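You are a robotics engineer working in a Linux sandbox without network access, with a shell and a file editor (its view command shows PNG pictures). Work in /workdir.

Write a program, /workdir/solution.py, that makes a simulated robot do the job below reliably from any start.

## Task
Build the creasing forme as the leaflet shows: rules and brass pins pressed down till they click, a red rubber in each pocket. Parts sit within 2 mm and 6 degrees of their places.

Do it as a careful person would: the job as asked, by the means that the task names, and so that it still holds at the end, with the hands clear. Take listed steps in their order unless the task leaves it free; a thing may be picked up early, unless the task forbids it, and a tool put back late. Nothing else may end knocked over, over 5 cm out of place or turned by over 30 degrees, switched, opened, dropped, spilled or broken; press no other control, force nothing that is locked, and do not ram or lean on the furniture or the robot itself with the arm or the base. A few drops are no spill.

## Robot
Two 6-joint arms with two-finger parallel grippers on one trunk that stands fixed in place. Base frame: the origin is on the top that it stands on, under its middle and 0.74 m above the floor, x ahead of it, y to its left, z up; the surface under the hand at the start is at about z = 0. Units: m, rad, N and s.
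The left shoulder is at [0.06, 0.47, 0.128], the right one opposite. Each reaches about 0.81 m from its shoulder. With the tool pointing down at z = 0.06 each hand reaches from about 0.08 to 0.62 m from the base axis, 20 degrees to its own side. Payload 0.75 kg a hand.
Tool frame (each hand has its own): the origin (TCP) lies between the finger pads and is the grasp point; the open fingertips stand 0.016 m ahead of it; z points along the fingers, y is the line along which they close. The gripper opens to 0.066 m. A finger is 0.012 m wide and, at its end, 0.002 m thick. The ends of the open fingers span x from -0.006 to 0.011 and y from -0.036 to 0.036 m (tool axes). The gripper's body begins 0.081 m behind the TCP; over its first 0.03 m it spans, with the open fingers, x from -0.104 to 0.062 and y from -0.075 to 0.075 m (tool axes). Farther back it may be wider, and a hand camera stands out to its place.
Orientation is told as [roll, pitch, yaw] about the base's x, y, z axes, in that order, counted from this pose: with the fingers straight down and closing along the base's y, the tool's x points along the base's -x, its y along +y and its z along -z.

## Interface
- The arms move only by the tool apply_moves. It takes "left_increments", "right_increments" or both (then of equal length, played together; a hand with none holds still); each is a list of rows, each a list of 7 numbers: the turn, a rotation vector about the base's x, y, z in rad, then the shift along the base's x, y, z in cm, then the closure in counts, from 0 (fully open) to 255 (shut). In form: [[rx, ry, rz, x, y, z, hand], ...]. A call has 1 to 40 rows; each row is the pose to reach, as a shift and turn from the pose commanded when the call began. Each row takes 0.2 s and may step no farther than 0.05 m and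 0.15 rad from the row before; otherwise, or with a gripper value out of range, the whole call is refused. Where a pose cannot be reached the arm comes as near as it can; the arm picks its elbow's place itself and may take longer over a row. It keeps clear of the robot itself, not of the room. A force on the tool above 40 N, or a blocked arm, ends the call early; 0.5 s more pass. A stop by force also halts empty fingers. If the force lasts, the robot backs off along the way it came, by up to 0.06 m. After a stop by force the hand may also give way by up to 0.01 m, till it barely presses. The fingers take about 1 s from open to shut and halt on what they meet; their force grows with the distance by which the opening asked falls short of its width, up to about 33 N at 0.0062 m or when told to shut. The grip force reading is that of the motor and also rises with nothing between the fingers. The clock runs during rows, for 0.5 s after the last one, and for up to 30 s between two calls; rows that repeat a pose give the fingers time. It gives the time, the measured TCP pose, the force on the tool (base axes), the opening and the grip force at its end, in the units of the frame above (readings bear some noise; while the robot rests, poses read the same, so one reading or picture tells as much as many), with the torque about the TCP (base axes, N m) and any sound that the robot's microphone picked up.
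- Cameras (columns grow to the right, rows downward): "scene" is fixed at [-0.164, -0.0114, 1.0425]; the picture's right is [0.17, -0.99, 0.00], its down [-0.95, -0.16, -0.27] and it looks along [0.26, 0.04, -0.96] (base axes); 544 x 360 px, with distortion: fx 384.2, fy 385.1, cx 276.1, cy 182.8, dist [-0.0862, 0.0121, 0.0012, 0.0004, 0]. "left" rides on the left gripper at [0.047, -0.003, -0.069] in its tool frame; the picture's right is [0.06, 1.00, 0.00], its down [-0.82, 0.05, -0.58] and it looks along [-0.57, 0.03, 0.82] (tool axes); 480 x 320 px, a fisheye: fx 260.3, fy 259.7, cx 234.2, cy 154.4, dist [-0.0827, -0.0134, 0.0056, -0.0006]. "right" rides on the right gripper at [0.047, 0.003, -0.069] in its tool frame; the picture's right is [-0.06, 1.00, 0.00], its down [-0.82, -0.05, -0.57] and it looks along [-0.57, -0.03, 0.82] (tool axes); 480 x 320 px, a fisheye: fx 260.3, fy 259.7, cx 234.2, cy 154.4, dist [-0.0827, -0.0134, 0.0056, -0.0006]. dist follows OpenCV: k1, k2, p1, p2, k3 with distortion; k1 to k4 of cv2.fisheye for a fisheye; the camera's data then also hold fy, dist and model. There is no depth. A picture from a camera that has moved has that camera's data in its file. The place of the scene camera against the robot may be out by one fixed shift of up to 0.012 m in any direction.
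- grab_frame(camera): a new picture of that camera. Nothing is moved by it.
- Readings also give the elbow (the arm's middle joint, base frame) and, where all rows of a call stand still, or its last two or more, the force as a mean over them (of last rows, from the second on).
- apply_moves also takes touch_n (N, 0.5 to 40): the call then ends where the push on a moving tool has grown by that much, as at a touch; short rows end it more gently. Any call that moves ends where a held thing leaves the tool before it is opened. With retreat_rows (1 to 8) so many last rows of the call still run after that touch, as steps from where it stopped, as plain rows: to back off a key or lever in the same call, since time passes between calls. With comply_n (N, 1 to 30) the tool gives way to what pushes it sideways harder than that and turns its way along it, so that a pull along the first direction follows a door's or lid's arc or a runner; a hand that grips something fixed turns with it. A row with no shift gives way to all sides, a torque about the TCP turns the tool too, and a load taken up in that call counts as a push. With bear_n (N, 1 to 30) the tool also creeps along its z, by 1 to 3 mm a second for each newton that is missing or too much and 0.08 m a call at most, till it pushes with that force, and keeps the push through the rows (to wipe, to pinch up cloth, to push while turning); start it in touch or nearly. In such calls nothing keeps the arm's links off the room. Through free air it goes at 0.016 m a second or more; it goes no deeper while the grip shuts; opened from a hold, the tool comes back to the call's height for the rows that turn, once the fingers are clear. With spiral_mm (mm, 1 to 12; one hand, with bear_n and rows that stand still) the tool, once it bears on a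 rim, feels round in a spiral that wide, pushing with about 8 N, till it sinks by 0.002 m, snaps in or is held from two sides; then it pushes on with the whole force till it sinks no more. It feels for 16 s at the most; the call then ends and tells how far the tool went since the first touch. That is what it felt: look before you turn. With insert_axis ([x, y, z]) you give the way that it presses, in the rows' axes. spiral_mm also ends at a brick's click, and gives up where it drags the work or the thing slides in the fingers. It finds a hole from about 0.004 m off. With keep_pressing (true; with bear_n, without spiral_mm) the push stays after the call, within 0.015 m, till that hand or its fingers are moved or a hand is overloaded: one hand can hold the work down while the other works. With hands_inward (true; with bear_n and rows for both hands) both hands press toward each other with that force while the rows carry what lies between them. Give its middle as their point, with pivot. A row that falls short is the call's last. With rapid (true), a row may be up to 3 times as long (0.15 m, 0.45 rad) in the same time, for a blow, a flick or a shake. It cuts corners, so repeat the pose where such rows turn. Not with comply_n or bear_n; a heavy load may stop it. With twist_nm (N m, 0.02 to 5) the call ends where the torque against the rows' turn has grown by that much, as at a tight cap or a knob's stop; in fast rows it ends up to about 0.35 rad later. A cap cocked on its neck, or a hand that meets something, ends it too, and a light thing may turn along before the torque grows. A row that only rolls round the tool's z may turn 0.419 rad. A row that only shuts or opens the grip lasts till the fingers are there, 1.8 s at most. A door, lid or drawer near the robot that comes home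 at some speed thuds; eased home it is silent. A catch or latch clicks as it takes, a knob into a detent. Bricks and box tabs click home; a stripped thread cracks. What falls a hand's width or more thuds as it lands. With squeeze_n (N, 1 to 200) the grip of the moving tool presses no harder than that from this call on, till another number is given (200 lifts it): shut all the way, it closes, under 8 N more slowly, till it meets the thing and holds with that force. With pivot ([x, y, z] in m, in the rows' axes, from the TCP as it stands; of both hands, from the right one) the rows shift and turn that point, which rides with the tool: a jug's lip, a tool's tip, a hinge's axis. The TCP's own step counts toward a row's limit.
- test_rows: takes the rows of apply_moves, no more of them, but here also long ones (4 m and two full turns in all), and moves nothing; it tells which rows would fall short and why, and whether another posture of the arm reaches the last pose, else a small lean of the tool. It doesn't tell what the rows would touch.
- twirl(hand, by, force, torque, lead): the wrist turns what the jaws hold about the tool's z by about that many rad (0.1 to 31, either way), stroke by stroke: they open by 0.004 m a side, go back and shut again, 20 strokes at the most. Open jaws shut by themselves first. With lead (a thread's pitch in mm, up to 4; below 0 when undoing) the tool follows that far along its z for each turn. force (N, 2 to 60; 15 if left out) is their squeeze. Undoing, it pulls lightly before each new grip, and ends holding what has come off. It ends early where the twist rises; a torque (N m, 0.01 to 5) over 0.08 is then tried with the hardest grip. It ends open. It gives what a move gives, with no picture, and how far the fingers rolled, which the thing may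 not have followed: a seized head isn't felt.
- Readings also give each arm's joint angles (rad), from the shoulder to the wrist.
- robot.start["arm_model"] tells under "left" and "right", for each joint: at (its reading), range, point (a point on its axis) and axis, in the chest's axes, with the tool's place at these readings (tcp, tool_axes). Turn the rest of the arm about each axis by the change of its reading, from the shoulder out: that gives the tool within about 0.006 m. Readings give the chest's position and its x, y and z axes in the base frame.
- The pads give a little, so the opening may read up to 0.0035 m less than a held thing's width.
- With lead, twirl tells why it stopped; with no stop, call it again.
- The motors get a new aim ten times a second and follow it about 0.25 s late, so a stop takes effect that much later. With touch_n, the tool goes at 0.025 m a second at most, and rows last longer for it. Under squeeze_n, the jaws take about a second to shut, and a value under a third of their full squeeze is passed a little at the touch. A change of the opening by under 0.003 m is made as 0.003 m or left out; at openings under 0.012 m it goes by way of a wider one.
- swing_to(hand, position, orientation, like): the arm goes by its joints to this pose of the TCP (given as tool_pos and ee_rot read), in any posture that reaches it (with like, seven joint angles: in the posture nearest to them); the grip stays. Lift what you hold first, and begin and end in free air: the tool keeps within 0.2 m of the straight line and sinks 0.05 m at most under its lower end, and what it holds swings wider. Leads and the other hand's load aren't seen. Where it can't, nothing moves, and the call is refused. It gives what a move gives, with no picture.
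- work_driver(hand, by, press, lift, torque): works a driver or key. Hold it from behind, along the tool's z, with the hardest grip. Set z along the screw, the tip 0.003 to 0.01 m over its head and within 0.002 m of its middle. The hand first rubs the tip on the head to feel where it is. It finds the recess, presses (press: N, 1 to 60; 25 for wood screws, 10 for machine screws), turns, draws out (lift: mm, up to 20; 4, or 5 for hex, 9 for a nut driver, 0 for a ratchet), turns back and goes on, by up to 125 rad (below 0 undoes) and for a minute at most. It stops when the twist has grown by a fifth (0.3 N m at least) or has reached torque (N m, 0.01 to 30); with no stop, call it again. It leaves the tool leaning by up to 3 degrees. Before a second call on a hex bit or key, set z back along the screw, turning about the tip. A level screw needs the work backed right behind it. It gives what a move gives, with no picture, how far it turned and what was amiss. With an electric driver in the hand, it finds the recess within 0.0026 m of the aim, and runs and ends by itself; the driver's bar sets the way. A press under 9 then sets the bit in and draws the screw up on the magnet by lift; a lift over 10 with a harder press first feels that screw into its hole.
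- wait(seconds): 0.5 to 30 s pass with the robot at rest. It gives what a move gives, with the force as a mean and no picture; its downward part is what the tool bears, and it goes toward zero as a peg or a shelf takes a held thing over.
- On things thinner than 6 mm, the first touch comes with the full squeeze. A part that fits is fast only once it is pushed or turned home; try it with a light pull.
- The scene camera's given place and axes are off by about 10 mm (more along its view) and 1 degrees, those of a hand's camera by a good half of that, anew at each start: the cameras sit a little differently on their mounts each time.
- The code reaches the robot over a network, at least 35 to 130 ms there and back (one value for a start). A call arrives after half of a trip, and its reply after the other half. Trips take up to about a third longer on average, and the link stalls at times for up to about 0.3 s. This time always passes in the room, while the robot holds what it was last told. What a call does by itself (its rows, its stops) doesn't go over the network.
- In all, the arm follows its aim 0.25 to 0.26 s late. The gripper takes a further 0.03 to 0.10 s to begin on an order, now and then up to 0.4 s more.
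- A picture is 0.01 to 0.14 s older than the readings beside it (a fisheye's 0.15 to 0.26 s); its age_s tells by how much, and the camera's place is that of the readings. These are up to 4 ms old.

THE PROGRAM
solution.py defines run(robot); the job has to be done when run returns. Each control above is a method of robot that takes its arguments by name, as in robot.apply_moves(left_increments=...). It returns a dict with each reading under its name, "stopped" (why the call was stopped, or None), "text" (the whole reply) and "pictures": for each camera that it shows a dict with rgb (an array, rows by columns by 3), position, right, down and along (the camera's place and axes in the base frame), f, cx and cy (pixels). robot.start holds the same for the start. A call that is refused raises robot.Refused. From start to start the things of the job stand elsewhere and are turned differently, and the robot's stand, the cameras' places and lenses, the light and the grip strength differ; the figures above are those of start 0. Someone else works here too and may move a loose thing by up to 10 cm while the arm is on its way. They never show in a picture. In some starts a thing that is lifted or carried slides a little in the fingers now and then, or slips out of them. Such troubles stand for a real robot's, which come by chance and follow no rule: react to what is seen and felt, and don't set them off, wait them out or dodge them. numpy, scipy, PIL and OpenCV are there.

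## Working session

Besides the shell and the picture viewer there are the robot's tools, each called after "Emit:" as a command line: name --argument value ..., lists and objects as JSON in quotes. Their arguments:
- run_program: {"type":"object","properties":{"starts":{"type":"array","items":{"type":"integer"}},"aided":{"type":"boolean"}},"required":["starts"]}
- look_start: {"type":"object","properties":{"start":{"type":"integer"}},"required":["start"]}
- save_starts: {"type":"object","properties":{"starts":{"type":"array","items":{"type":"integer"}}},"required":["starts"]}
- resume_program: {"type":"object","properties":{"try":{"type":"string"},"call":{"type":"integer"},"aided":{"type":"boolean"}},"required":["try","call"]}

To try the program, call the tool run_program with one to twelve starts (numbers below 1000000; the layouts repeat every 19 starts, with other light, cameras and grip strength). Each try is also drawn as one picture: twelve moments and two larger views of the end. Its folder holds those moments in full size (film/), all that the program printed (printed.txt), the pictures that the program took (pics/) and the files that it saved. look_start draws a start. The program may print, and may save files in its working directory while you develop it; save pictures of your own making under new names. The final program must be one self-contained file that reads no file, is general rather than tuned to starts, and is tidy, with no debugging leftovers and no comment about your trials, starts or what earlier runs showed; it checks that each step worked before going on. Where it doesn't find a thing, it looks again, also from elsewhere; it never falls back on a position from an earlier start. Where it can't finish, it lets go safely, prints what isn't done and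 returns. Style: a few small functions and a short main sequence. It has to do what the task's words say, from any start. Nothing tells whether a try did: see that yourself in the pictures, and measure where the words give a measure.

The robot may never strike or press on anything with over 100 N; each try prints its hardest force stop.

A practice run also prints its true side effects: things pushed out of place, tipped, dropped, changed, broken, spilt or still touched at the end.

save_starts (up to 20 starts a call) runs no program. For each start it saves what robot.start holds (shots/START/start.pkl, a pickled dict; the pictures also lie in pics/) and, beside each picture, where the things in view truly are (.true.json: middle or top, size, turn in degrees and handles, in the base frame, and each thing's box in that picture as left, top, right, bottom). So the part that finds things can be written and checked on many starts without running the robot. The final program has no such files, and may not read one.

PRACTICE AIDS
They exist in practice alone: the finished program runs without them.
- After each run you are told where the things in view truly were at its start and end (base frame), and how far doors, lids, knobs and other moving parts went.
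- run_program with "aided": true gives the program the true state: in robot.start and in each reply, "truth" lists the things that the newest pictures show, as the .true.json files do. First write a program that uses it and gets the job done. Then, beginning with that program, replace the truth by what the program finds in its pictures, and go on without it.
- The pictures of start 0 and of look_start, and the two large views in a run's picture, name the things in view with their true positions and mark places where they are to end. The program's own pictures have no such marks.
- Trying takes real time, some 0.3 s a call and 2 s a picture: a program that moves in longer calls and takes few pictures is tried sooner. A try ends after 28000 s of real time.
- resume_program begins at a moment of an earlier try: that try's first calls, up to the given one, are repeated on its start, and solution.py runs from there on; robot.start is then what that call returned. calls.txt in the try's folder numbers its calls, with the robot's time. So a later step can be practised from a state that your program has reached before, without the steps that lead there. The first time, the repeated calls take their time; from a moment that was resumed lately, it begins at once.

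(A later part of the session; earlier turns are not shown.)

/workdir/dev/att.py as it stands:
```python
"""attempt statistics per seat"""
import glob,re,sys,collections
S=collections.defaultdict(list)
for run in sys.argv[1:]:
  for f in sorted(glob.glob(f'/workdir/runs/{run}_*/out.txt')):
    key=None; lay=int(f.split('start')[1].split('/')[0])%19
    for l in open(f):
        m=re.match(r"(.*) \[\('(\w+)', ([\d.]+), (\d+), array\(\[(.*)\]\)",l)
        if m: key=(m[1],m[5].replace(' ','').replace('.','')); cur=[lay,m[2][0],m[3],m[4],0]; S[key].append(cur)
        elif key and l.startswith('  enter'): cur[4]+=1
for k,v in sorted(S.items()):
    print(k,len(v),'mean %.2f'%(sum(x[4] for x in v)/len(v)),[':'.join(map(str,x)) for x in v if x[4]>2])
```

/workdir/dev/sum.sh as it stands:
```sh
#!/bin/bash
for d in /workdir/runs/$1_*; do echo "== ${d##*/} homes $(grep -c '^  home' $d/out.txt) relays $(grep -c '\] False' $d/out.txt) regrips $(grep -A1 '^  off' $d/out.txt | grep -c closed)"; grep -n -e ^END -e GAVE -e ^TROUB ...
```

Emit:
run_program --starts '[3843,3825,3835,3836,3821,3822,3832,3833,3829,3837,3819,3823]' --aided true

```text
start 3843: the program ran to its end; ended at 1729 s after 1660 calls; force stops 0; side effects: none; picture: runs/058_start3843/film.png
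truly, at the start (base frame, m): ejection rubber middle [0.562, 0.158, 0.009], turned 129.0 degrees; ejection rubber middle [0.562, 0.217, 0.009], turned 102.0 degrees; ejection rubber middle [0.598, 0.274, 0.009], turned 126.0 degrees; ejection rubber middle [0.541, 0.373, 0.009], turned 103.0 degrees; long creasing rule middle [0.36, -0.373, 0.022], turned 72.0 degrees; long creasing rule middle [0.371, -0.338, 0.022], turned 72.0 degrees; long creasing rule middle [0.382, -0.304, 0.022], turned 72.0 degrees; long creasing rule middle [0.393, -0.27, 0.022], turned 72.0 degrees; medium creasing rule middle [0.455, 0.27, 0.022], turned 89.0 degrees; medium creasing rule middle [0.419, 0.27, 0.022], turned 89.0 degrees; medium creasing rule middle [0.383, 0.271, 0.022], turned 89.0 degrees; medium creasing rule middle [0.347, 0.272, 0.022], turned 89.0 degrees; short creasing rule middle [0.457, 0.344, 0.022], turned 89.0 degrees; short creasing rule middle [0.421, 0.344, 0.022], turned 89.0 degrees; short creasing rule middle [0.385, 0.345, 0.022], turned 89.0 degrees; short creasing rule middle [0.349, 0.346, 0.022], turned 89.0 degrees
truly, at the end (base frame, m): ejection rubber middle [0.425, 0.07, 0.021], turned 90.0 degrees; ejection rubber middle [0.425, -0.03, 0.021], turned 90.0 degrees; ejection rubber middle [0.425, 0.02, 0.021], turned 90.0 degrees; ejection rubber middle [0.425, -0.08, 0.021], turned 90.0 degrees; long creasing rule middle [0.425, 0.05, 0.017], turned -90.0 degrees; long creasing rule middle [0.425, -0.01, 0.017], turned -90.0 degrees; long creasing rule middle [0.425, -0.05, 0.017], turned 90.0 degrees; long creasing rule middle [0.425, -0.11, 0.017], turned 90.0 degrees; medium creasing rule middle [0.378, -0.08, 0.017], turned 90.0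 degrees; medium creasing rule middle [0.472, 0.02, 0.017], turned 90.0 degrees; medium creasing rule middle [0.51, 0.02, 0.017], turned -90.0 degrees; medium creasing rule middle [0.34, -0.08, 0.017], turned 90.0 degrees; short creasing rule middle [0.378, -0.03, 0.017], turned 90.0 degrees; short creasing rule middle [0.378, 0.07, 0.017], turned 90.0 degrees; short creasing rule middle [0.472, 0.07, 0.017], turned 90.0 degrees; short creasing rule middle [0.472, -0.03, 0.017], turned 90.0 degrees

start 3825: the program ran to its end; ended at 1271 s after 1149 calls; force stops 0; side effects: none; picture: runs/058_start3825/film.png
truly, at the start (base frame, m): ejection rubber middle [0.067, -0.202, 0.009], turned -47.0 degrees; ejection rubber middle [0.097, -0.158, 0.009], turned -113.0 degrees; ejection rubber middle [0.008, -0.242, 0.009], turned -37.0 degrees; ejection rubber middle [0.093, -0.26, 0.009], turned -103.0 degrees; long creasing rule middle [0.222, 0.39, 0.022], turned -76.0 degrees; long creasing rule middle [0.231, 0.355, 0.022], turned -76.0 degrees; long creasing rule middle [0.239, 0.32, 0.022], turned -76.0 degrees; long creasing rule middle [0.248, 0.285, 0.022], turned -76.0 degrees; medium creasing rule middle [0.211, -0.226, 0.022], turned -105.0 degrees; medium creasing rule middle [0.245, -0.235, 0.022], turned -105.0 degrees; medium creasing rule middle [0.28, -0.245, 0.022], turned -105.0 degrees; medium creasing rule middle [0.315, -0.254, 0.022], turned -105.0 degrees; short creasing rule middle [0.191, -0.298, 0.022], turned -105.0 degrees; short creasing rule middle [0.226, -0.307, 0.022], turned -105.0 degrees; short creasing rule middle [0.261, -0.316, 0.022], turned -105.0 degrees; short creasing rule middle [0.296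, -0.326, 0.022], turned -105.0 degrees
truly, at the end (base frame, m): ejection rubber middle [0.175, -0.02, 0.021], turned -90.0 degrees; ejection rubber middle [0.175, 0.08, 0.021], turned -90.0 degrees; ejection rubber middle [0.175, -0.07, 0.021], turned -90.0 degrees; ejection rubber middle [0.175, 0.03, 0.021], turned 90.0 degrees; long creasing rule middle [0.175, -0.05, 0.017], turned -90.0 degrees; long creasing rule middle [0.175, 0.01, 0.017], turned -90.0 degrees; long creasing rule middle [0.175, 0.05, 0.017], turned -90.0 degrees; long creasing rule middle [0.175, 0.11, 0.017], turned -90.0 degrees; medium creasing rule middle [0.222, 0.08, 0.017], turned -90.0 degrees; medium creasing rule middle [0.128, -0.02, 0.017], turned -90.0 degrees; medium creasing rule middle [0.26, 0.08, 0.017], turned -90.0 degrees; medium creasing rule middle [0.09, -0.02, 0.017], turned -90.0 degrees; short creasing rule middle [0.128, 0.03, 0.017], turned -90.0 degrees; short creasing rule middle [0.222, -0.07, 0.017], turned -90.0 degrees; short creasing rule middle [0.128, -0.07, 0.017], turned -90.0 degrees; short creasing rule middle [0.222, 0.03, 0.017], turned -90.0 degrees

start 3835: the program ran to its end; ended at 1283 s after 1143 calls; force stops 0; side effects: none; picture: runs/058_start3835/film.png
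truly, at the start (base frame, m): ejection rubber middle [0.144, -0.305, 0.009], turned -129.0 degrees; ejection rubber middle [0.016, -0.252, 0.009], turned -101.0 degrees; long creasing rule middle [0.261, 0.37, 0.022], turned -54.0 degrees; long creasing rule middle [0.282, 0.341, 0.022], turned -54.0 degrees; long creasing rule middle [0.304, 0.312, 0.022], turned -54.0 degrees; long creasing rule middle [0.325, 0.283, 0.022], turned -54.0 degrees; medium creasing rule middle [0.215, -0.224, 0.022], turned -89.0 degrees; medium creasing rule middle [0.251, -0.224, 0.022], turned -89.0 degrees; medium creasing rule middle [0.287, -0.223, 0.022], turned -89.0 degrees; medium creasing rule middle [0.323, -0.223, 0.022], turned -89.0 degrees; short creasing rule middle [0.216, -0.298, 0.022], turned -89.0 degrees; short creasing rule middle [0.252, -0.298, 0.022], turned -89.0 degrees; short creasing rule middle [0.288, -0.297, 0.022], turned -89.0 degrees; short creasing rule middle [0.324, -0.297, 0.022], turned -89.0 degrees; brass lay pin middle [0.204, 0.318, 0.022], turned -54.0 degrees; brass lay pin middle [0.231, 0.281, 0.022], turned -54.0 degrees
truly, at the end (base frame, m): ejection rubber middle [0.175, -0.07, 0.021], turned -90.0 degrees; ejection rubber middle [0.175, 0.08, 0.021], turned 90.0 degrees; ejection rubber middle [0.175, -0.02, 0.021], turned 90.0 degrees; ejection rubber middle [0.175, 0.03, 0.021], turned 90.0 degrees; long creasing rule middle [0.175, -0.05, 0.017], turned -90.0 degrees; long creasing rule middle [0.175, 0.01, 0.017], turned -90.0 degrees; long creasing rule middle [0.175, 0.05, 0.017], turned -90.0 degrees; long creasing rule middle [0.175, 0.11, 0.017], turned 90.0 degrees; medium creasing rule middle [0.26, 0.08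, 0.017], turned -90.0 degrees; medium creasing rule middle [0.09, -0.02, 0.017], turned -90.0 degrees; medium creasing rule middle [0.222, 0.08, 0.017], turned -90.0 degrees; medium creasing rule middle [0.128, -0.02, 0.017], turned -90.0 degrees; short creasing rule middle [0.128, -0.07, 0.017], turned -90.0 degrees; short creasing rule middle [0.128, 0.03, 0.017], turned -90.0 degrees; short creasing rule middle [0.222, 0.03, 0.017], turned 90.0 degrees; short creasing rule middle [0.222, -0.07, 0.017], turned 90.0 degrees

start 3836: the program ran to its end; ended at 1341 s after 1192 calls; force stops 0; side effects: none; picture: runs/058_start3836/film.png
truly, at the start (base frame, m): ejection rubber middle [0.022, -0.178, 0.009], turned -93.0 degrees; ejection rubber middle [-0.001, -0.224, 0.009], turned -92.0 degrees; ejection rubber middle [0.041, -0.32, 0.009], turned -92.0 degrees; ejection rubber middle [0.127, -0.348, 0.009], turned -127.0 degrees; long creasing rule middle [0.116, 0.317, 0.022], turned -99.0 degrees; long creasing rule middle [0.111, 0.281, 0.022], turned -99.0 degrees; long creasing rule middle [0.105, 0.245, 0.022], turned -99.0 degrees; long creasing rule middle [0.1, 0.21, 0.022], turned -99.0 degrees; medium creasing rule middle [0.207, -0.252, 0.022], turned -63.0 degrees; medium creasing rule middle [0.239, -0.236, 0.022], turned -63.0 degrees; medium creasing rule middle [0.271, -0.219, 0.022], turned -63.0 degrees; medium creasing rule middle [0.303, -0.203, 0.022], turned -63.0 degrees; short creasing rule middle [0.24, -0.318, 0.022], turned -63.0 degrees; short creasing rule middle [0.272, -0.302, 0.022], turned -63.0 degrees; short creasing rule middle [0.304, -0.286, 0.022], turned -63.0 degrees; short creasing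 rule middle [0.336, -0.269, 0.022], turned -63.0 degrees
truly, at the end (base frame, m): ejection rubber middle [0.175, 0.03, 0.021], turned 90.0 degrees; ejection rubber middle [0.175, -0.02, 0.021], turned 90.0 degrees; ejection rubber middle [0.175, -0.07, 0.021], turned -90.0 degrees; ejection rubber middle [0.175, 0.08, 0.021], turned 90.0 degrees; long creasing rule middle [0.175, 0.11, 0.017], turned -90.0 degrees; long creasing rule middle [0.175, -0.05, 0.017], turned -90.0 degrees; long creasing rule middle [0.175, 0.01, 0.017], turned -90.0 degrees; long creasing rule middle [0.175, 0.05, 0.017], turned -90.0 degrees; medium creasing rule middle [0.09, -0.02, 0.017], turned -90.0 degrees; medium creasing rule middle [0.26, 0.08, 0.017], turned -90.0 degrees; medium creasing rule middle [0.222, 0.08, 0.017], turned -90.0 degrees; medium creasing rule middle [0.128, -0.02, 0.017], turned 90.0 degrees; short creasing rule middle [0.128, 0.03, 0.017], turned -90.0 degrees; short creasing rule middle [0.128, -0.07, 0.017], turned -90.0 degrees; short creasing rule middle [0.222, 0.03, 0.017], turned -90.0 degrees; short creasing rule middle [0.222, -0.07, 0.017], turned -90.0 degrees

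start 3821: the program ran to its end; ended at 1287 s after 1217 calls; force stops 0; side effects: none; picture: runs/058_start3821/film.png
truly, at the start (base frame, m): ejection rubber middle [0.091, -0.15, 0.009], turned -55.0 degrees; ejection rubber middle [0.017, -0.121, 0.009], turned -69.0 degrees; ejection rubber middle [0.017, -0.198, 0.009], turned -85.0 degrees; ejection rubber middle [0.09, -0.276, 0.009], turned -62.0 degrees; long creasing rule middle [0.169, 0.337, 0.022], turned -65.0 degrees; long creasing rule middle [0.184, 0.305, 0.022], turned -65.0 degrees; long creasing rule middle [0.199, 0.272, 0.022], turned -65.0 degrees; long creasing rule middle [0.214, 0.239, 0.022], turned -65.0 degrees; medium creasing rule middle [0.15, -0.26, 0.022], turned -79.0 degrees; medium creasing rule middle [0.186, -0.253, 0.022], turned -79.0 degrees; medium creasing rule middle [0.221, -0.246, 0.022], turned -79.0 degrees; medium creasing rule middle [0.256, -0.239, 0.022], turned -79.0 degrees; short creasing rule middle [0.165, -0.332, 0.022], turned -79.0 degrees; short creasing rule middle [0.2, -0.325, 0.022], turned -79.0 degrees; short creasing rule middle [0.236, -0.318, 0.022], turned -79.0 degrees; short creasing rule middle [0.271, -0.311, 0.022], turned -79.0 degrees
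truly, at the end (base frame, m): ejection rubber middle [0.175, 0.08, 0.021], turned -90.0 degrees; ejection rubber middle [0.175, -0.02, 0.021], turned -90.0 degrees; ejection rubber middle [0.175, -0.07, 0.021], turned 90.0 degrees; ejection rubber middle [0.175, 0.03, 0.021], turned -90.0 degrees; long creasing rule middle [0.175, 0.01, 0.017], turned -90.0 degrees; long creasing rule middle [0.175, -0.05, 0.017], turned -90.0 degrees; long creasing rule middle [0.175, 0.05, 0.017], turned -90.0 degrees; long creasing rule middle [0.175, 0.11, 0.017], turned -90.0 degrees; medium creasing rule middle [0.222, 0.08, 0.017], turned -90.0 degrees; medium creasing rule middle [0.09, -0.02, 0.017], turned -90.0 degrees; medium creasing rule middle [0.26, 0.08, 0.017], turned -90.0 degrees; medium creasing rule middle [0.128, -0.02, 0.017], turned -90.0 degrees; short creasing rule middle [0.128, -0.07, 0.017], turned -90.0 degrees; short creasing rule middle [0.222, -0.07, 0.017], turned -90.0 degrees; brass lay pin middle [0.087, 0.095, 0.017], turned -75.0 degrees; brass lay pin middle [0.193, -0.109, 0.017], turned -29.0 degrees

start 3822: the program ran to its end; ended at 2620 s after 2366 calls; force stops 3, the hardest at 45 N; side effects: none; picture: runs/058_start3822/film.png
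truly, at the start (base frame, m): ejection rubber middle [0.346, 0.154, 0.009], turned 109.0 degrees; ejection rubber middle [0.243, 0.319, 0.009], turned 96.0 degrees; ejection rubber middle [0.293, 0.278, 0.009], turned 122.0 degrees; ejection rubber middle [0.185, 0.473, 0.009], turned 59.0 degrees; long creasing rule middle [0.105, -0.283, 0.022], turned 58.0 degrees; long creasing rule middle [0.125, -0.252, 0.022], turned 58.0 degrees; long creasing rule middle [0.144, -0.222, 0.022], turned 58.0 degrees; long creasing rule middle [0.163, -0.192, 0.022], turned 58.0 degrees; medium creasing rule middle [0.095, 0.236, 0.022], turned 85.0 degrees; medium creasing rule middle [0.059, 0.239, 0.022], turned 85.0 degrees; medium creasing rule middle [0.023, 0.243, 0.022], turned 85.0 degrees; medium creasing rule middle [-0.013, 0.246, 0.022], turned 85.0 degrees; short creasing rule middle [0.101, 0.31, 0.022], turned 85.0 degrees; short creasing rule middle [0.066, 0.313, 0.022], turned 85.0 degrees; short creasing rule middle [0.03, 0.316, 0.022], turned 85.0 degrees; short creasing rule middle [-0.006, 0.32, 0.022], turned 85.0 degrees
truly, at the end (base frame, m): ejection rubber middle [0.175, 0.12, 0.021], turned 90.0 degrees; ejection rubber middle [0.175, 0.02, 0.021], turned 90.0 degrees; ejection rubber middle [0.175, 0.07, 0.021], turned 90.0 degrees; ejection rubber middle [0.175, -0.03, 0.021], turned 90.0 degrees; long creasing rule middle [0.175, 0.1, 0.017], turned 90.0 degrees; long creasing rule middle [0.175, -0.06, 0.017], turned 90.0 degrees; long creasing rule middle [0.175, 0.04, 0.017], turned 90.0 degrees; long creasing rule middle [0.175, 0.0, 0.017], turned -90.0 degrees; medium creasing rule middle [0.09, -0.03, 0.017], turned 90.0 degrees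; medium creasing rule middle [0.128, -0.03, 0.017], turned 90.0 degrees; medium creasing rule middle [0.222, 0.07, 0.017], turned 90.0 degrees; medium creasing rule middle [0.26, 0.07, 0.017], turned 90.0 degrees; short creasing rule middle [0.128, 0.02, 0.017], turned 90.0 degrees; short creasing rule middle [0.128, 0.12, 0.017], turned -90.0 degrees; brass lay pin middle [0.157, 0.159, 0.018], turned 63.0 degrees; brass lay pin middle [0.263, -0.045, 0.017], turned 65.0 degrees

start 3832: the program ran to its end; ended at 1483 s after 1445 calls; force stops 0; side effects: none; picture: runs/058_start3832/film.png
truly, at the start (base frame, m): ejection rubber middle [0.317, 0.09, 0.009], turned 63.0 degrees; ejection rubber middle [0.257, 0.16, 0.009], turned 99.0 degrees; ejection rubber middle [0.345, 0.254, 0.009], turned 75.0 degrees; ejection rubber middle [0.274, 0.218, 0.009], turned 123.0 degrees; long creasing rule middle [0.199, -0.356, 0.022], turned 59.0 degrees; long creasing rule middle [0.218, -0.325, 0.022], turned 59.0 degrees; long creasing rule middle [0.236, -0.294, 0.022], turned 59.0 degrees; long creasing rule middle [0.255, -0.263, 0.022], turned 59.0 degrees; medium creasing rule middle [0.16, 0.164, 0.022], turned 97.0 degrees; medium creasing rule middle [0.124, 0.16, 0.022], turned 97.0 degrees; medium creasing rule middle [0.088, 0.156, 0.022], turned 97.0 degrees; medium creasing rule middle [0.053, 0.151, 0.022], turned 97.0 degrees; short creasing rule middle [0.151, 0.238, 0.022], turned 97.0 degrees; brass lay pin middle [0.269, -0.388, 0.022], turned 59.0 degrees; brass lay pin middle [0.293, -0.349, 0.022], turned 59.0 degrees; brass lay pin middle [0.316, -0.311, 0.022], turned 59.0 degrees
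truly, at the end (base frame, m): ejection rubber middle [0.175, 0.02, 0.021], turned 90.0 degrees; ejection rubber middle [0.175, -0.03, 0.021], turned 90.0 degrees; ejection rubber middle [0.175, -0.13, 0.021], turned 90.0 degrees; ejection rubber middle [0.175, -0.08, 0.021], turned 90.0 degrees; long creasing rule middle [0.175, 0.0, 0.017], turned 90.0 degrees; long creasing rule middle [0.175, -0.06, 0.017], turned 90.0 degrees; long creasing rule middle [0.175, -0.1, 0.017], turned 90.0 degrees; long creasing rule middle [0.175, -0.16, 0.017], turned 90.0 degrees; medium creasing rule middle [0.09, -0.13, 0.017], turned 90.0 degrees; medium creasing rule middle [0.26, -0.03, 0.017], turned 90.0 degrees; medium creasing rule middle [0.222, -0.03, 0.017], turned 90.0 degrees; medium creasing rule middle [0.128, -0.13, 0.017], turned 90.0 degrees; short creasing rule middle [0.128, 0.02, 0.017], turned 90.0 degrees; short creasing rule middle [0.128, -0.08, 0.017], turned 90.0 degrees; short creasing rule middle [0.222, -0.08, 0.017], turned 90.0 degrees; short creasing rule middle [0.222, 0.02, 0.017], turned 90.0 degrees

start 3833: the program ran to its end; ended at 1223 s after 1170 calls; force stops 0; side effects: none; picture: runs/058_start3833/film.png
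truly, at the start (base frame, m): ejection rubber middle [0.335, 0.089, 0.009], turned 85.0 degrees; ejection rubber middle [0.34, 0.205, 0.009], turned 66.0 degrees; ejection rubber middle [0.356, 0.281, 0.009], turned 132.0 degrees; ejection rubber middle [0.283, 0.215, 0.009], turned 59.0 degrees; long creasing rule middle [0.256, -0.403, 0.022], turned 87.0 degrees; long creasing rule middle [0.258, -0.367, 0.022], turned 87.0 degrees; long creasing rule middle [0.26, -0.331, 0.022], turned 87.0 degrees; long creasing rule middle [0.262, -0.295, 0.022], turned 87.0 degrees; medium creasing rule middle [0.185, 0.166, 0.022], turned 69.0 degrees; medium creasing rule middle [0.151, 0.179, 0.022], turned 69.0 degrees; medium creasing rule middle [0.117, 0.192, 0.022], turned 69.0 degrees; medium creasing rule middle [0.084, 0.204, 0.022], turned 69.0 degrees; short creasing rule middle [0.211, 0.236, 0.022], turned 69.0 degrees; short creasing rule middle [0.177, 0.248, 0.022], turned 69.0 degrees; short creasing rule middle [0.143, 0.261, 0.022], turned 69.0 degrees; short creasing rule middle [0.11, 0.274, 0.022], turned 69.0 degrees
truly, at the end (base frame, m): ejection rubber middle [0.175, 0.02, 0.021], turned 90.0 degrees; ejection rubber middle [0.175, -0.03, 0.021], turned 90.0 degrees; ejection rubber middle [0.175, -0.08, 0.021], turned 89.0 degrees; ejection rubber middle [0.175, -0.13, 0.021], turned 90.0 degrees; long creasing rule middle [0.175, 0.0, 0.017], turned 90.0 degrees; long creasing rule middle [0.175, -0.06, 0.017], turned 90.0 degrees; long creasing rule middle [0.175, -0.1, 0.017], turned 90.0 degrees; long creasing rule middle [0.175, -0.16, 0.017], turned 90.0 degrees; medium creasing rule middle [0.26, -0.03, 0.017], turned 90.0 degrees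; medium creasing rule middle [0.128, -0.13, 0.017], turned 90.0 degrees; medium creasing rule middle [0.09, -0.13, 0.017], turned 90.0 degrees; medium creasing rule middle [0.222, -0.03, 0.017], turned 90.0 degrees; short creasing rule middle [0.222, 0.02, 0.017], turned 90.0 degrees; short creasing rule middle [0.128, -0.08, 0.017], turned 90.0 degrees; short creasing rule middle [0.222, -0.08, 0.017], turned 90.0 degrees; short creasing rule middle [0.128, 0.02, 0.017], turned 90.0 degrees

start 3829: the program ran to its end; ended at 1632 s after 1497 calls; force stops 0; side effects: none; picture: runs/058_start3829/film.png
truly, at the start (base frame, m): ejection rubber middle [0.142, -0.185, 0.009], turned -132.0 degrees; ejection rubber middle [0.043, -0.31, 0.009], turned -79.0 degrees; ejection rubber middle [0.122, -0.261, 0.009], turned -100.0 degrees; long creasing rule middle [0.218, 0.372, 0.022], turned -72.0 degrees; long creasing rule middle [0.229, 0.338, 0.022], turned -72.0 degrees; long creasing rule middle [0.24, 0.303, 0.022], turned -72.0 degrees; long creasing rule middle [0.251, 0.269, 0.022], turned -72.0 degrees; medium creasing rule middle [0.243, -0.26, 0.022], turned -100.0 degrees; medium creasing rule middle [0.279, -0.266, 0.022], turned -100.0 degrees; medium creasing rule middle [0.314, -0.272, 0.022], turned -100.0 degrees; medium creasing rule middle [0.35, -0.278, 0.022], turned -100.0 degrees; short creasing rule middle [0.231, -0.332, 0.022], turned -100.0 degrees; short creasing rule middle [0.266, -0.339, 0.022], turned -100.0 degrees; short creasing rule middle [0.302, -0.345, 0.022], turned -100.0 degrees; short creasing rule middle [0.337, -0.351, 0.022], turned -100.0 degrees; brass lay pin middle [0.148, 0.34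, 0.022], turned -72.0 degrees
truly, at the end (base frame, m): ejection rubber middle [0.175, -0.07, 0.021], turned 90.0 degrees; ejection rubber middle [0.175, -0.02, 0.021], turned 89.0 degrees; ejection rubber middle [0.175, 0.03, 0.021], turned -90.0 degrees; ejection rubber middle [0.175, 0.08, 0.021], turned -90.0 degrees; long creasing rule middle [0.175, -0.05, 0.017], turned -90.0 degrees; long creasing rule middle [0.175, 0.01, 0.017], turned -90.0 degrees; long creasing rule middle [0.175, 0.05, 0.017], turned -90.0 degrees; long creasing rule middle [0.175, 0.11, 0.017], turned -90.0 degrees; medium creasing rule middle [0.09, -0.02, 0.017], turned -90.0 degrees; medium creasing rule middle [0.26, 0.08, 0.017], turned -90.0 degrees; medium creasing rule middle [0.222, 0.08, 0.017], turned -90.0 degrees; medium creasing rule middle [0.128, -0.02, 0.017], turned 90.0 degrees; short creasing rule middle [0.222, 0.03, 0.017], turned -90.0 degrees; short creasing rule middle [0.222, -0.07, 0.017], turned -90.0 degrees; short creasing rule middle [0.128, -0.07, 0.017], turned -90.0 degrees; short creasing rule middle [0.128, 0.03, 0.017], turned -90.0 degrees

start 3837: the program ran to its end; ended at 1491 s after 1332 calls; force stops 0; side effects: none; picture: runs/058_start3837/film.png
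truly, at the start (base frame, m): ejection rubber middle [0.016, -0.107, 0.009], turned -78.0 degrees; ejection rubber middle [0.135, -0.275, 0.009], turned -93.0 degrees; ejection rubber middle [0.132, -0.324, 0.009], turned -87.0 degrees; ejection rubber middle [0.091, -0.267, 0.009], turned -89.0 degrees; long creasing rule middle [0.15, 0.318, 0.022], turned -95.0 degrees; long creasing rule middle [0.147, 0.282, 0.022], turned -95.0 degrees; long creasing rule middle [0.143, 0.247, 0.022], turned -95.0 degrees; long creasing rule middle [0.14, 0.211, 0.022], turned -95.0 degrees; medium creasing rule middle [0.208, -0.27, 0.022], turned -86.0 degrees; medium creasing rule middle [0.244, -0.268, 0.022], turned -86.0 degrees; medium creasing rule middle [0.28, -0.265, 0.022], turned -86.0 degrees; medium creasing rule middle [0.316, -0.262, 0.022], turned -86.0 degrees; short creasing rule middle [0.214, -0.344, 0.022], turned -86.0 degrees; short creasing rule middle [0.249, -0.342, 0.022], turned -86.0 degrees; short creasing rule middle [0.285, -0.339, 0.022], turned -86.0 degrees; short creasing rule middle [0.321, -0.336, 0.022], turned -86.0 degrees
truly, at the end (base frame, m): ejection rubber middle [0.175, -0.07, 0.021], turned -90.0 degrees; ejection rubber middle [0.175, 0.03, 0.021], turned -90.0 degrees; ejection rubber middle [0.175, 0.08, 0.021], turned -90.0 degrees; ejection rubber middle [0.175, -0.02, 0.021], turned -90.0 degrees; long creasing rule middle [0.175, 0.11, 0.017], turned -90.0 degrees; long creasing rule middle [0.175, -0.05, 0.017], turned -90.0 degrees; long creasing rule middle [0.175, 0.01, 0.017], turned -90.0 degrees; long creasing rule middle [0.175, 0.05, 0.017], turned -90.0 degrees; medium creasing rule middle [0.09,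 -0.02, 0.017], turned -90.0 degrees; medium creasing rule middle [0.26, 0.08, 0.017], turned -90.0 degrees; medium creasing rule middle [0.222, 0.08, 0.017], turned -90.0 degrees; medium creasing rule middle [0.128, -0.02, 0.017], turned 90.0 degrees; short creasing rule middle [0.222, -0.07, 0.017], turned -90.0 degrees; short creasing rule middle [0.128, 0.03, 0.017], turned -90.0 degrees; short creasing rule middle [0.128, -0.07, 0.017], turned -90.0 degrees; brass lay pin middle [0.087, 0.095, 0.017], turned -95.0 degrees

start 3819: the program ran to its end; ended at 1266 s after 1152 calls; force stops 0; side effects: none; picture: runs/058_start3819/film.png
truly, at the start (base frame, m): ejection rubber middle [0.04, -0.094, 0.009], turned -118.0 degrees; ejection rubber middle [0.039, -0.155, 0.009], turned -115.0 degrees; ejection rubber middle [-0.01, -0.278, 0.009], turned -51.0 degrees; ejection rubber middle [-0.005, -0.334, 0.009], turned -84.0 degrees; long creasing rule middle [0.297, 0.363, 0.022], turned -99.0 degrees; long creasing rule middle [0.292, 0.327, 0.022], turned -99.0 degrees; long creasing rule middle [0.286, 0.291, 0.022], turned -99.0 degrees; long creasing rule middle [0.281, 0.256, 0.022], turned -99.0 degrees; medium creasing rule middle [0.209, -0.238, 0.022], turned -108.0 degrees; medium creasing rule middle [0.243, -0.25, 0.022], turned -108.0 degrees; medium creasing rule middle [0.277, -0.261, 0.022], turned -108.0 degrees; medium creasing rule middle [0.312, -0.272, 0.022], turned -108.0 degrees; short creasing rule middle [0.186, -0.309, 0.022], turned -108.0 degrees; short creasing rule middle [0.22, -0.32, 0.022], turned -108.0 degrees; short creasing rule middle [0.254, -0.331, 0.022], turned -108.0 degrees; short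 creasing rule middle [0.289, -0.342, 0.022], turned -108.0 degrees
truly, at the end (base frame, m): ejection rubber middle [0.175, 0.08, 0.021], turned -90.0 degrees; ejection rubber middle [0.175, 0.03, 0.021], turned 90.0 degrees; ejection rubber middle [0.175, -0.02, 0.021], turned -90.0 degrees; ejection rubber middle [0.175, -0.07, 0.021], turned -90.0 degrees; long creasing rule middle [0.175, 0.01, 0.017], turned -90.0 degrees; long creasing rule middle [0.175, -0.05, 0.017], turned -90.0 degrees; long creasing rule middle [0.175, 0.05, 0.017], turned -90.0 degrees; long creasing rule middle [0.175, 0.11, 0.017], turned -90.0 degrees; medium creasing rule middle [0.222, 0.08, 0.017], turned -90.0 degrees; medium creasing rule middle [0.09, -0.02, 0.017], turned -90.0 degrees; medium creasing rule middle [0.128, -0.02, 0.017], turned -90.0 degrees; medium creasing rule middle [0.26, 0.08, 0.017], turned -90.0 degrees; short creasing rule middle [0.222, -0.07, 0.017], turned -90.0 degrees; short creasing rule middle [0.222, 0.03, 0.017], turned -90.0 degrees; short creasing rule middle [0.128, 0.03, 0.017], turned -90.0 degrees; short creasing rule middle [0.128, -0.07, 0.017], turned -90.0 degrees

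start 3823: the program ran to its end; ended at 1396 s after 1268 calls; force stops 0; side effects: none; picture: runs/058_start3823/film.png
truly, at the start (base frame, m): ejection rubber middle [0.033, -0.192, 0.009], turned -88.0 degrees; ejection rubber middle [0.018, -0.126, 0.009], turned -62.0 degrees; ejection rubber middle [-0.014, -0.268, 0.009], turned -74.0 degrees; ejection rubber middle [0.039, -0.286, 0.009], turned -104.0 degrees; long creasing rule middle [0.291, 0.296, 0.022], turned -87.0 degrees; long creasing rule middle [0.293, 0.26, 0.022], turned -87.0 degrees; long creasing rule middle [0.295, 0.224, 0.022], turned -87.0 degrees; long creasing rule middle [0.297, 0.188, 0.022], turned -87.0 degrees; medium creasing rule middle [0.176, -0.223, 0.022], turned -119.0 degrees; medium creasing rule middle [0.207, -0.24, 0.022], turned -119.0 degrees; medium creasing rule middle [0.239, -0.258, 0.022], turned -119.0 degrees; medium creasing rule middle [0.27, -0.275, 0.022], turned -119.0 degrees; short creasing rule middle [0.14, -0.288, 0.022], turned -119.0 degrees; short creasing rule middle [0.171, -0.305, 0.022], turned -119.0 degrees; short creasing rule middle [0.203, -0.322, 0.022], turned -119.0 degrees; short creasing rule middle [0.234, -0.34, 0.022], turned -119.0 degrees
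truly, at the end (base frame, m): ejection rubber middle [0.175, -0.02, 0.021], turned -90.0 degrees; ejection rubber middle [0.175, -0.07, 0.021], turned -90.0 degrees; ejection rubber middle [0.175, 0.03, 0.021], turned 90.0 degrees; ejection rubber middle [0.175, 0.08, 0.021], turned 89.0 degrees; long creasing rule middle [0.175, -0.05, 0.017], turned -90.0 degrees; long creasing rule middle [0.175, 0.01, 0.017], turned 90.0 degrees; long creasing rule middle [0.175, 0.05, 0.017], turned 90.0 degrees; long creasing rule middle [0.175, 0.11, 0.017], turned 90.0 degrees; medium creasing rule middle [0.128, -0.02, 0.017], turned -90.0 degrees; medium creasing rule middle [0.222, 0.08, 0.017], turned -90.0 degrees; medium creasing rule middle [0.26, 0.08, 0.017], turned -90.0 degrees; medium creasing rule middle [0.09, -0.02, 0.017], turned -90.0 degrees; short creasing rule middle [0.128, 0.03, 0.017], turned -90.0 degrees; short creasing rule middle [0.222, 0.03, 0.017], turned -90.0 degrees; short creasing rule middle [0.128, -0.07, 0.017], turned -90.0 degrees; short creasing rule middle [0.222, -0.07, 0.017], turned -90.0 degrees
```

```bash
cd /workdir && dev/sum.sh 058 140 8; python3 dev/att.py 058 | cut -c1-200
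```

```text
== 058_start3819 homes 3 relays 0 regrips 0
928:END []
== 058_start3821 homes 1 relays 0 regrips 0
229:TROUBLE Starting afresh: the rack of short rules was not seen.
977:END []
== 058_start3822 homes 7 relays 3 regrips 0
175:  GAVE UP at [0. 0.]
308:  GAVE UP at [-100.    0.]
442:  GAVE UP at [0. 0.]
574:  GAVE UP at [-100.    0.]
580:LOST? 0.0017  (array([ 0.17, -0.07,  0.05]), [([0.201, -0.069, 0.029], -90.0, 0, [0.017, 0.04]), ([0.124, -0.253, 0.022], 57.0, 0, [0.01
581:TROUBLE Starting afresh: the long rule does not go in.
588:    * 831.6 stopped in row 3 (left hand): the force on the tool passed its limit at 40 N (the readings are from after the stop); the com
590:TROUBLE Starting afresh: stopped in row 3 (left hand): the force on the tool passed its limit at 40 N (the readings are from after the s
== 058_start3823 homes 3 relays 1 regrips 0
220:    * 352.2 right hand out of reach, approached as far as the arm can: row 1 (row 1: the arm would meet the robot's body; short by 0.011
223:    * 356.2 right hand out of reach, approached as far as the arm can: row 1 (row 1: the arm would meet the robot's body; short by 0.014
226:    * 360.2 right hand out of reach, approached as far as the arm can: row 1 (row 1: the arm would meet the robot's body; short by 0.007
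229:    * 364.3 right hand out of reach, approached as far as the arm can: row 2 (row 2: the arm would meet the robot's body; short by 0.019
232:    * 368.3 right hand out of reach, approached as far as the arm can: row 1 (row 1: the arm would meet the robot's body; short by 0.011
235:    * 372.4 right hand out of reach, approached as far as the arm can: row 2 (row 2: the arm would meet the robot's body; short by 0.013
237:  GAVE UP at [ 30. -85.]
300:    * 448.7 left hand out of reach, approached as far as the arm can: row 1 (row 1: the arm would meet the robot's body; short by 0.008 
== 058_start3825 homes 3 relays 0 regrips 0
930:END []
== 058_start3829 homes 4 relays 0 regrips 0
1182:END []
== 058_start3832 homes 5 relays 2 regrips 0
1162:END []
== 058_start3833 homes 4 relays 2 regrips 0
949:END []
== 058_start3835 homes 2 relays 1 regrips 0
907:END []
== 058_start3836 homes 5 relays 0 regrips 0
976:END []
== 058_start3837 homes 8 relays 1 regrips 0
76:    * 155.1 stopped in row 3 (left hand): the held thing left the tool; the commanded pose is now the measured one
78:LOST? 0.0 snap (array([0.15, 0.25, 0.05]), [([0.15, 0.318, 0.022], -95.0, 0, [0.01, 0.033]), ([0.175, -0.05, 0.017], -90.0, 0, [0.005, 0.
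79:TROUBLE Starting afresh: stopped in row 3 (left hand): the held thing left the tool; the commanded pose is now the measured one.
1087:END []
== 058_start3843 homes 7 relays 3 regrips 0
1319:END []
('brass pin', '-85,-88') 15 mean 1.07 ['5:r:2.2:20:5']
('brass pin', '100,-88') 18 mean 0.67 []
('brass pin', '119,18') 14 mean 0.86 []
('long rule', '-100,0') 12 mean 1.00 []
('long rule', '-40,0') 12 mean 1.67 ['3:r:0.1:0:7']
('long rule', '0,0') 15 mean 2.47 ['3:r:0.1:0:24']
('long rule', '60,0') 15 mean 1.00 []
('medium rule', '-70,47') 14 mean 1.36 ['3:l:1.9:0:3']
('medium rule', '-70,85') 12 mean 1.42 ['10:r:2.2:20:3']
('medium rule', '30,-47') 14 mean 1.29 ['10:r:2.5:10:3']
('medium rule', '30,-85') 16 mean 1.00 []
('rubber', '-20,0') 15 mean 1.00 []
('rubber', '-70,0') 13 mean 1.08 []
('rubber', '30,0') 13 mean 1.15 []
('rubber', '80,0') 13 mean 1.08 []
('short rule', '-20,-47') 12 mean 1.92 ['4:r:0.0:0:3', '10:r:0.0:0:5', '13:l:1.7:10:4']
('short rule', '-20,47') 12 mean 1.17 []
('short rule', '80,-47') 12 mean 1.00 []
('short rule', '80,47') 13 mean 1.08 []
```

```bash
cd /workdir && ls && ls runs | tail -15 && grep -h "END" runs/058_start3822/out.txt runs/058_start3823/out.txt | head
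```

```text
dev
final_v1.py
pics
runs
shots
solution.py
src
src_v1
src_v10
src_v11
src_v12
src_v13
src_v2
src_v3
src_v4
src_v5
src_v6
src_v7
src_v8
src_v9
start0
v
057_start3810
057_start3814
057_start3817
058_start3819
058_start3821
058_start3822
058_start3823
058_start3825
058_start3829
058_start3832
058_start3833
058_start3835
058_start3836
058_start3837
058_start3843
END [] ej:30/0 ej:30/0 ej:30/0 ej:30/0 lo:28/0 lo:28/0 lo:28/0 lo:28/0 me:28/0 me:28/0 me:28/0 me:28/0 sh:28/0 sh:28/0 br:29/1 br:29/2
END [] ej:30/0 ej:30/0 ej:30/0 ej:30/0 lo:28/0 lo:28/0 lo:28/0 lo:28/0 me:28/0 me:28/0 me:28/0 me:28/0 sh:28/0 sh:28/0 sh:28/0 sh:28/0
```

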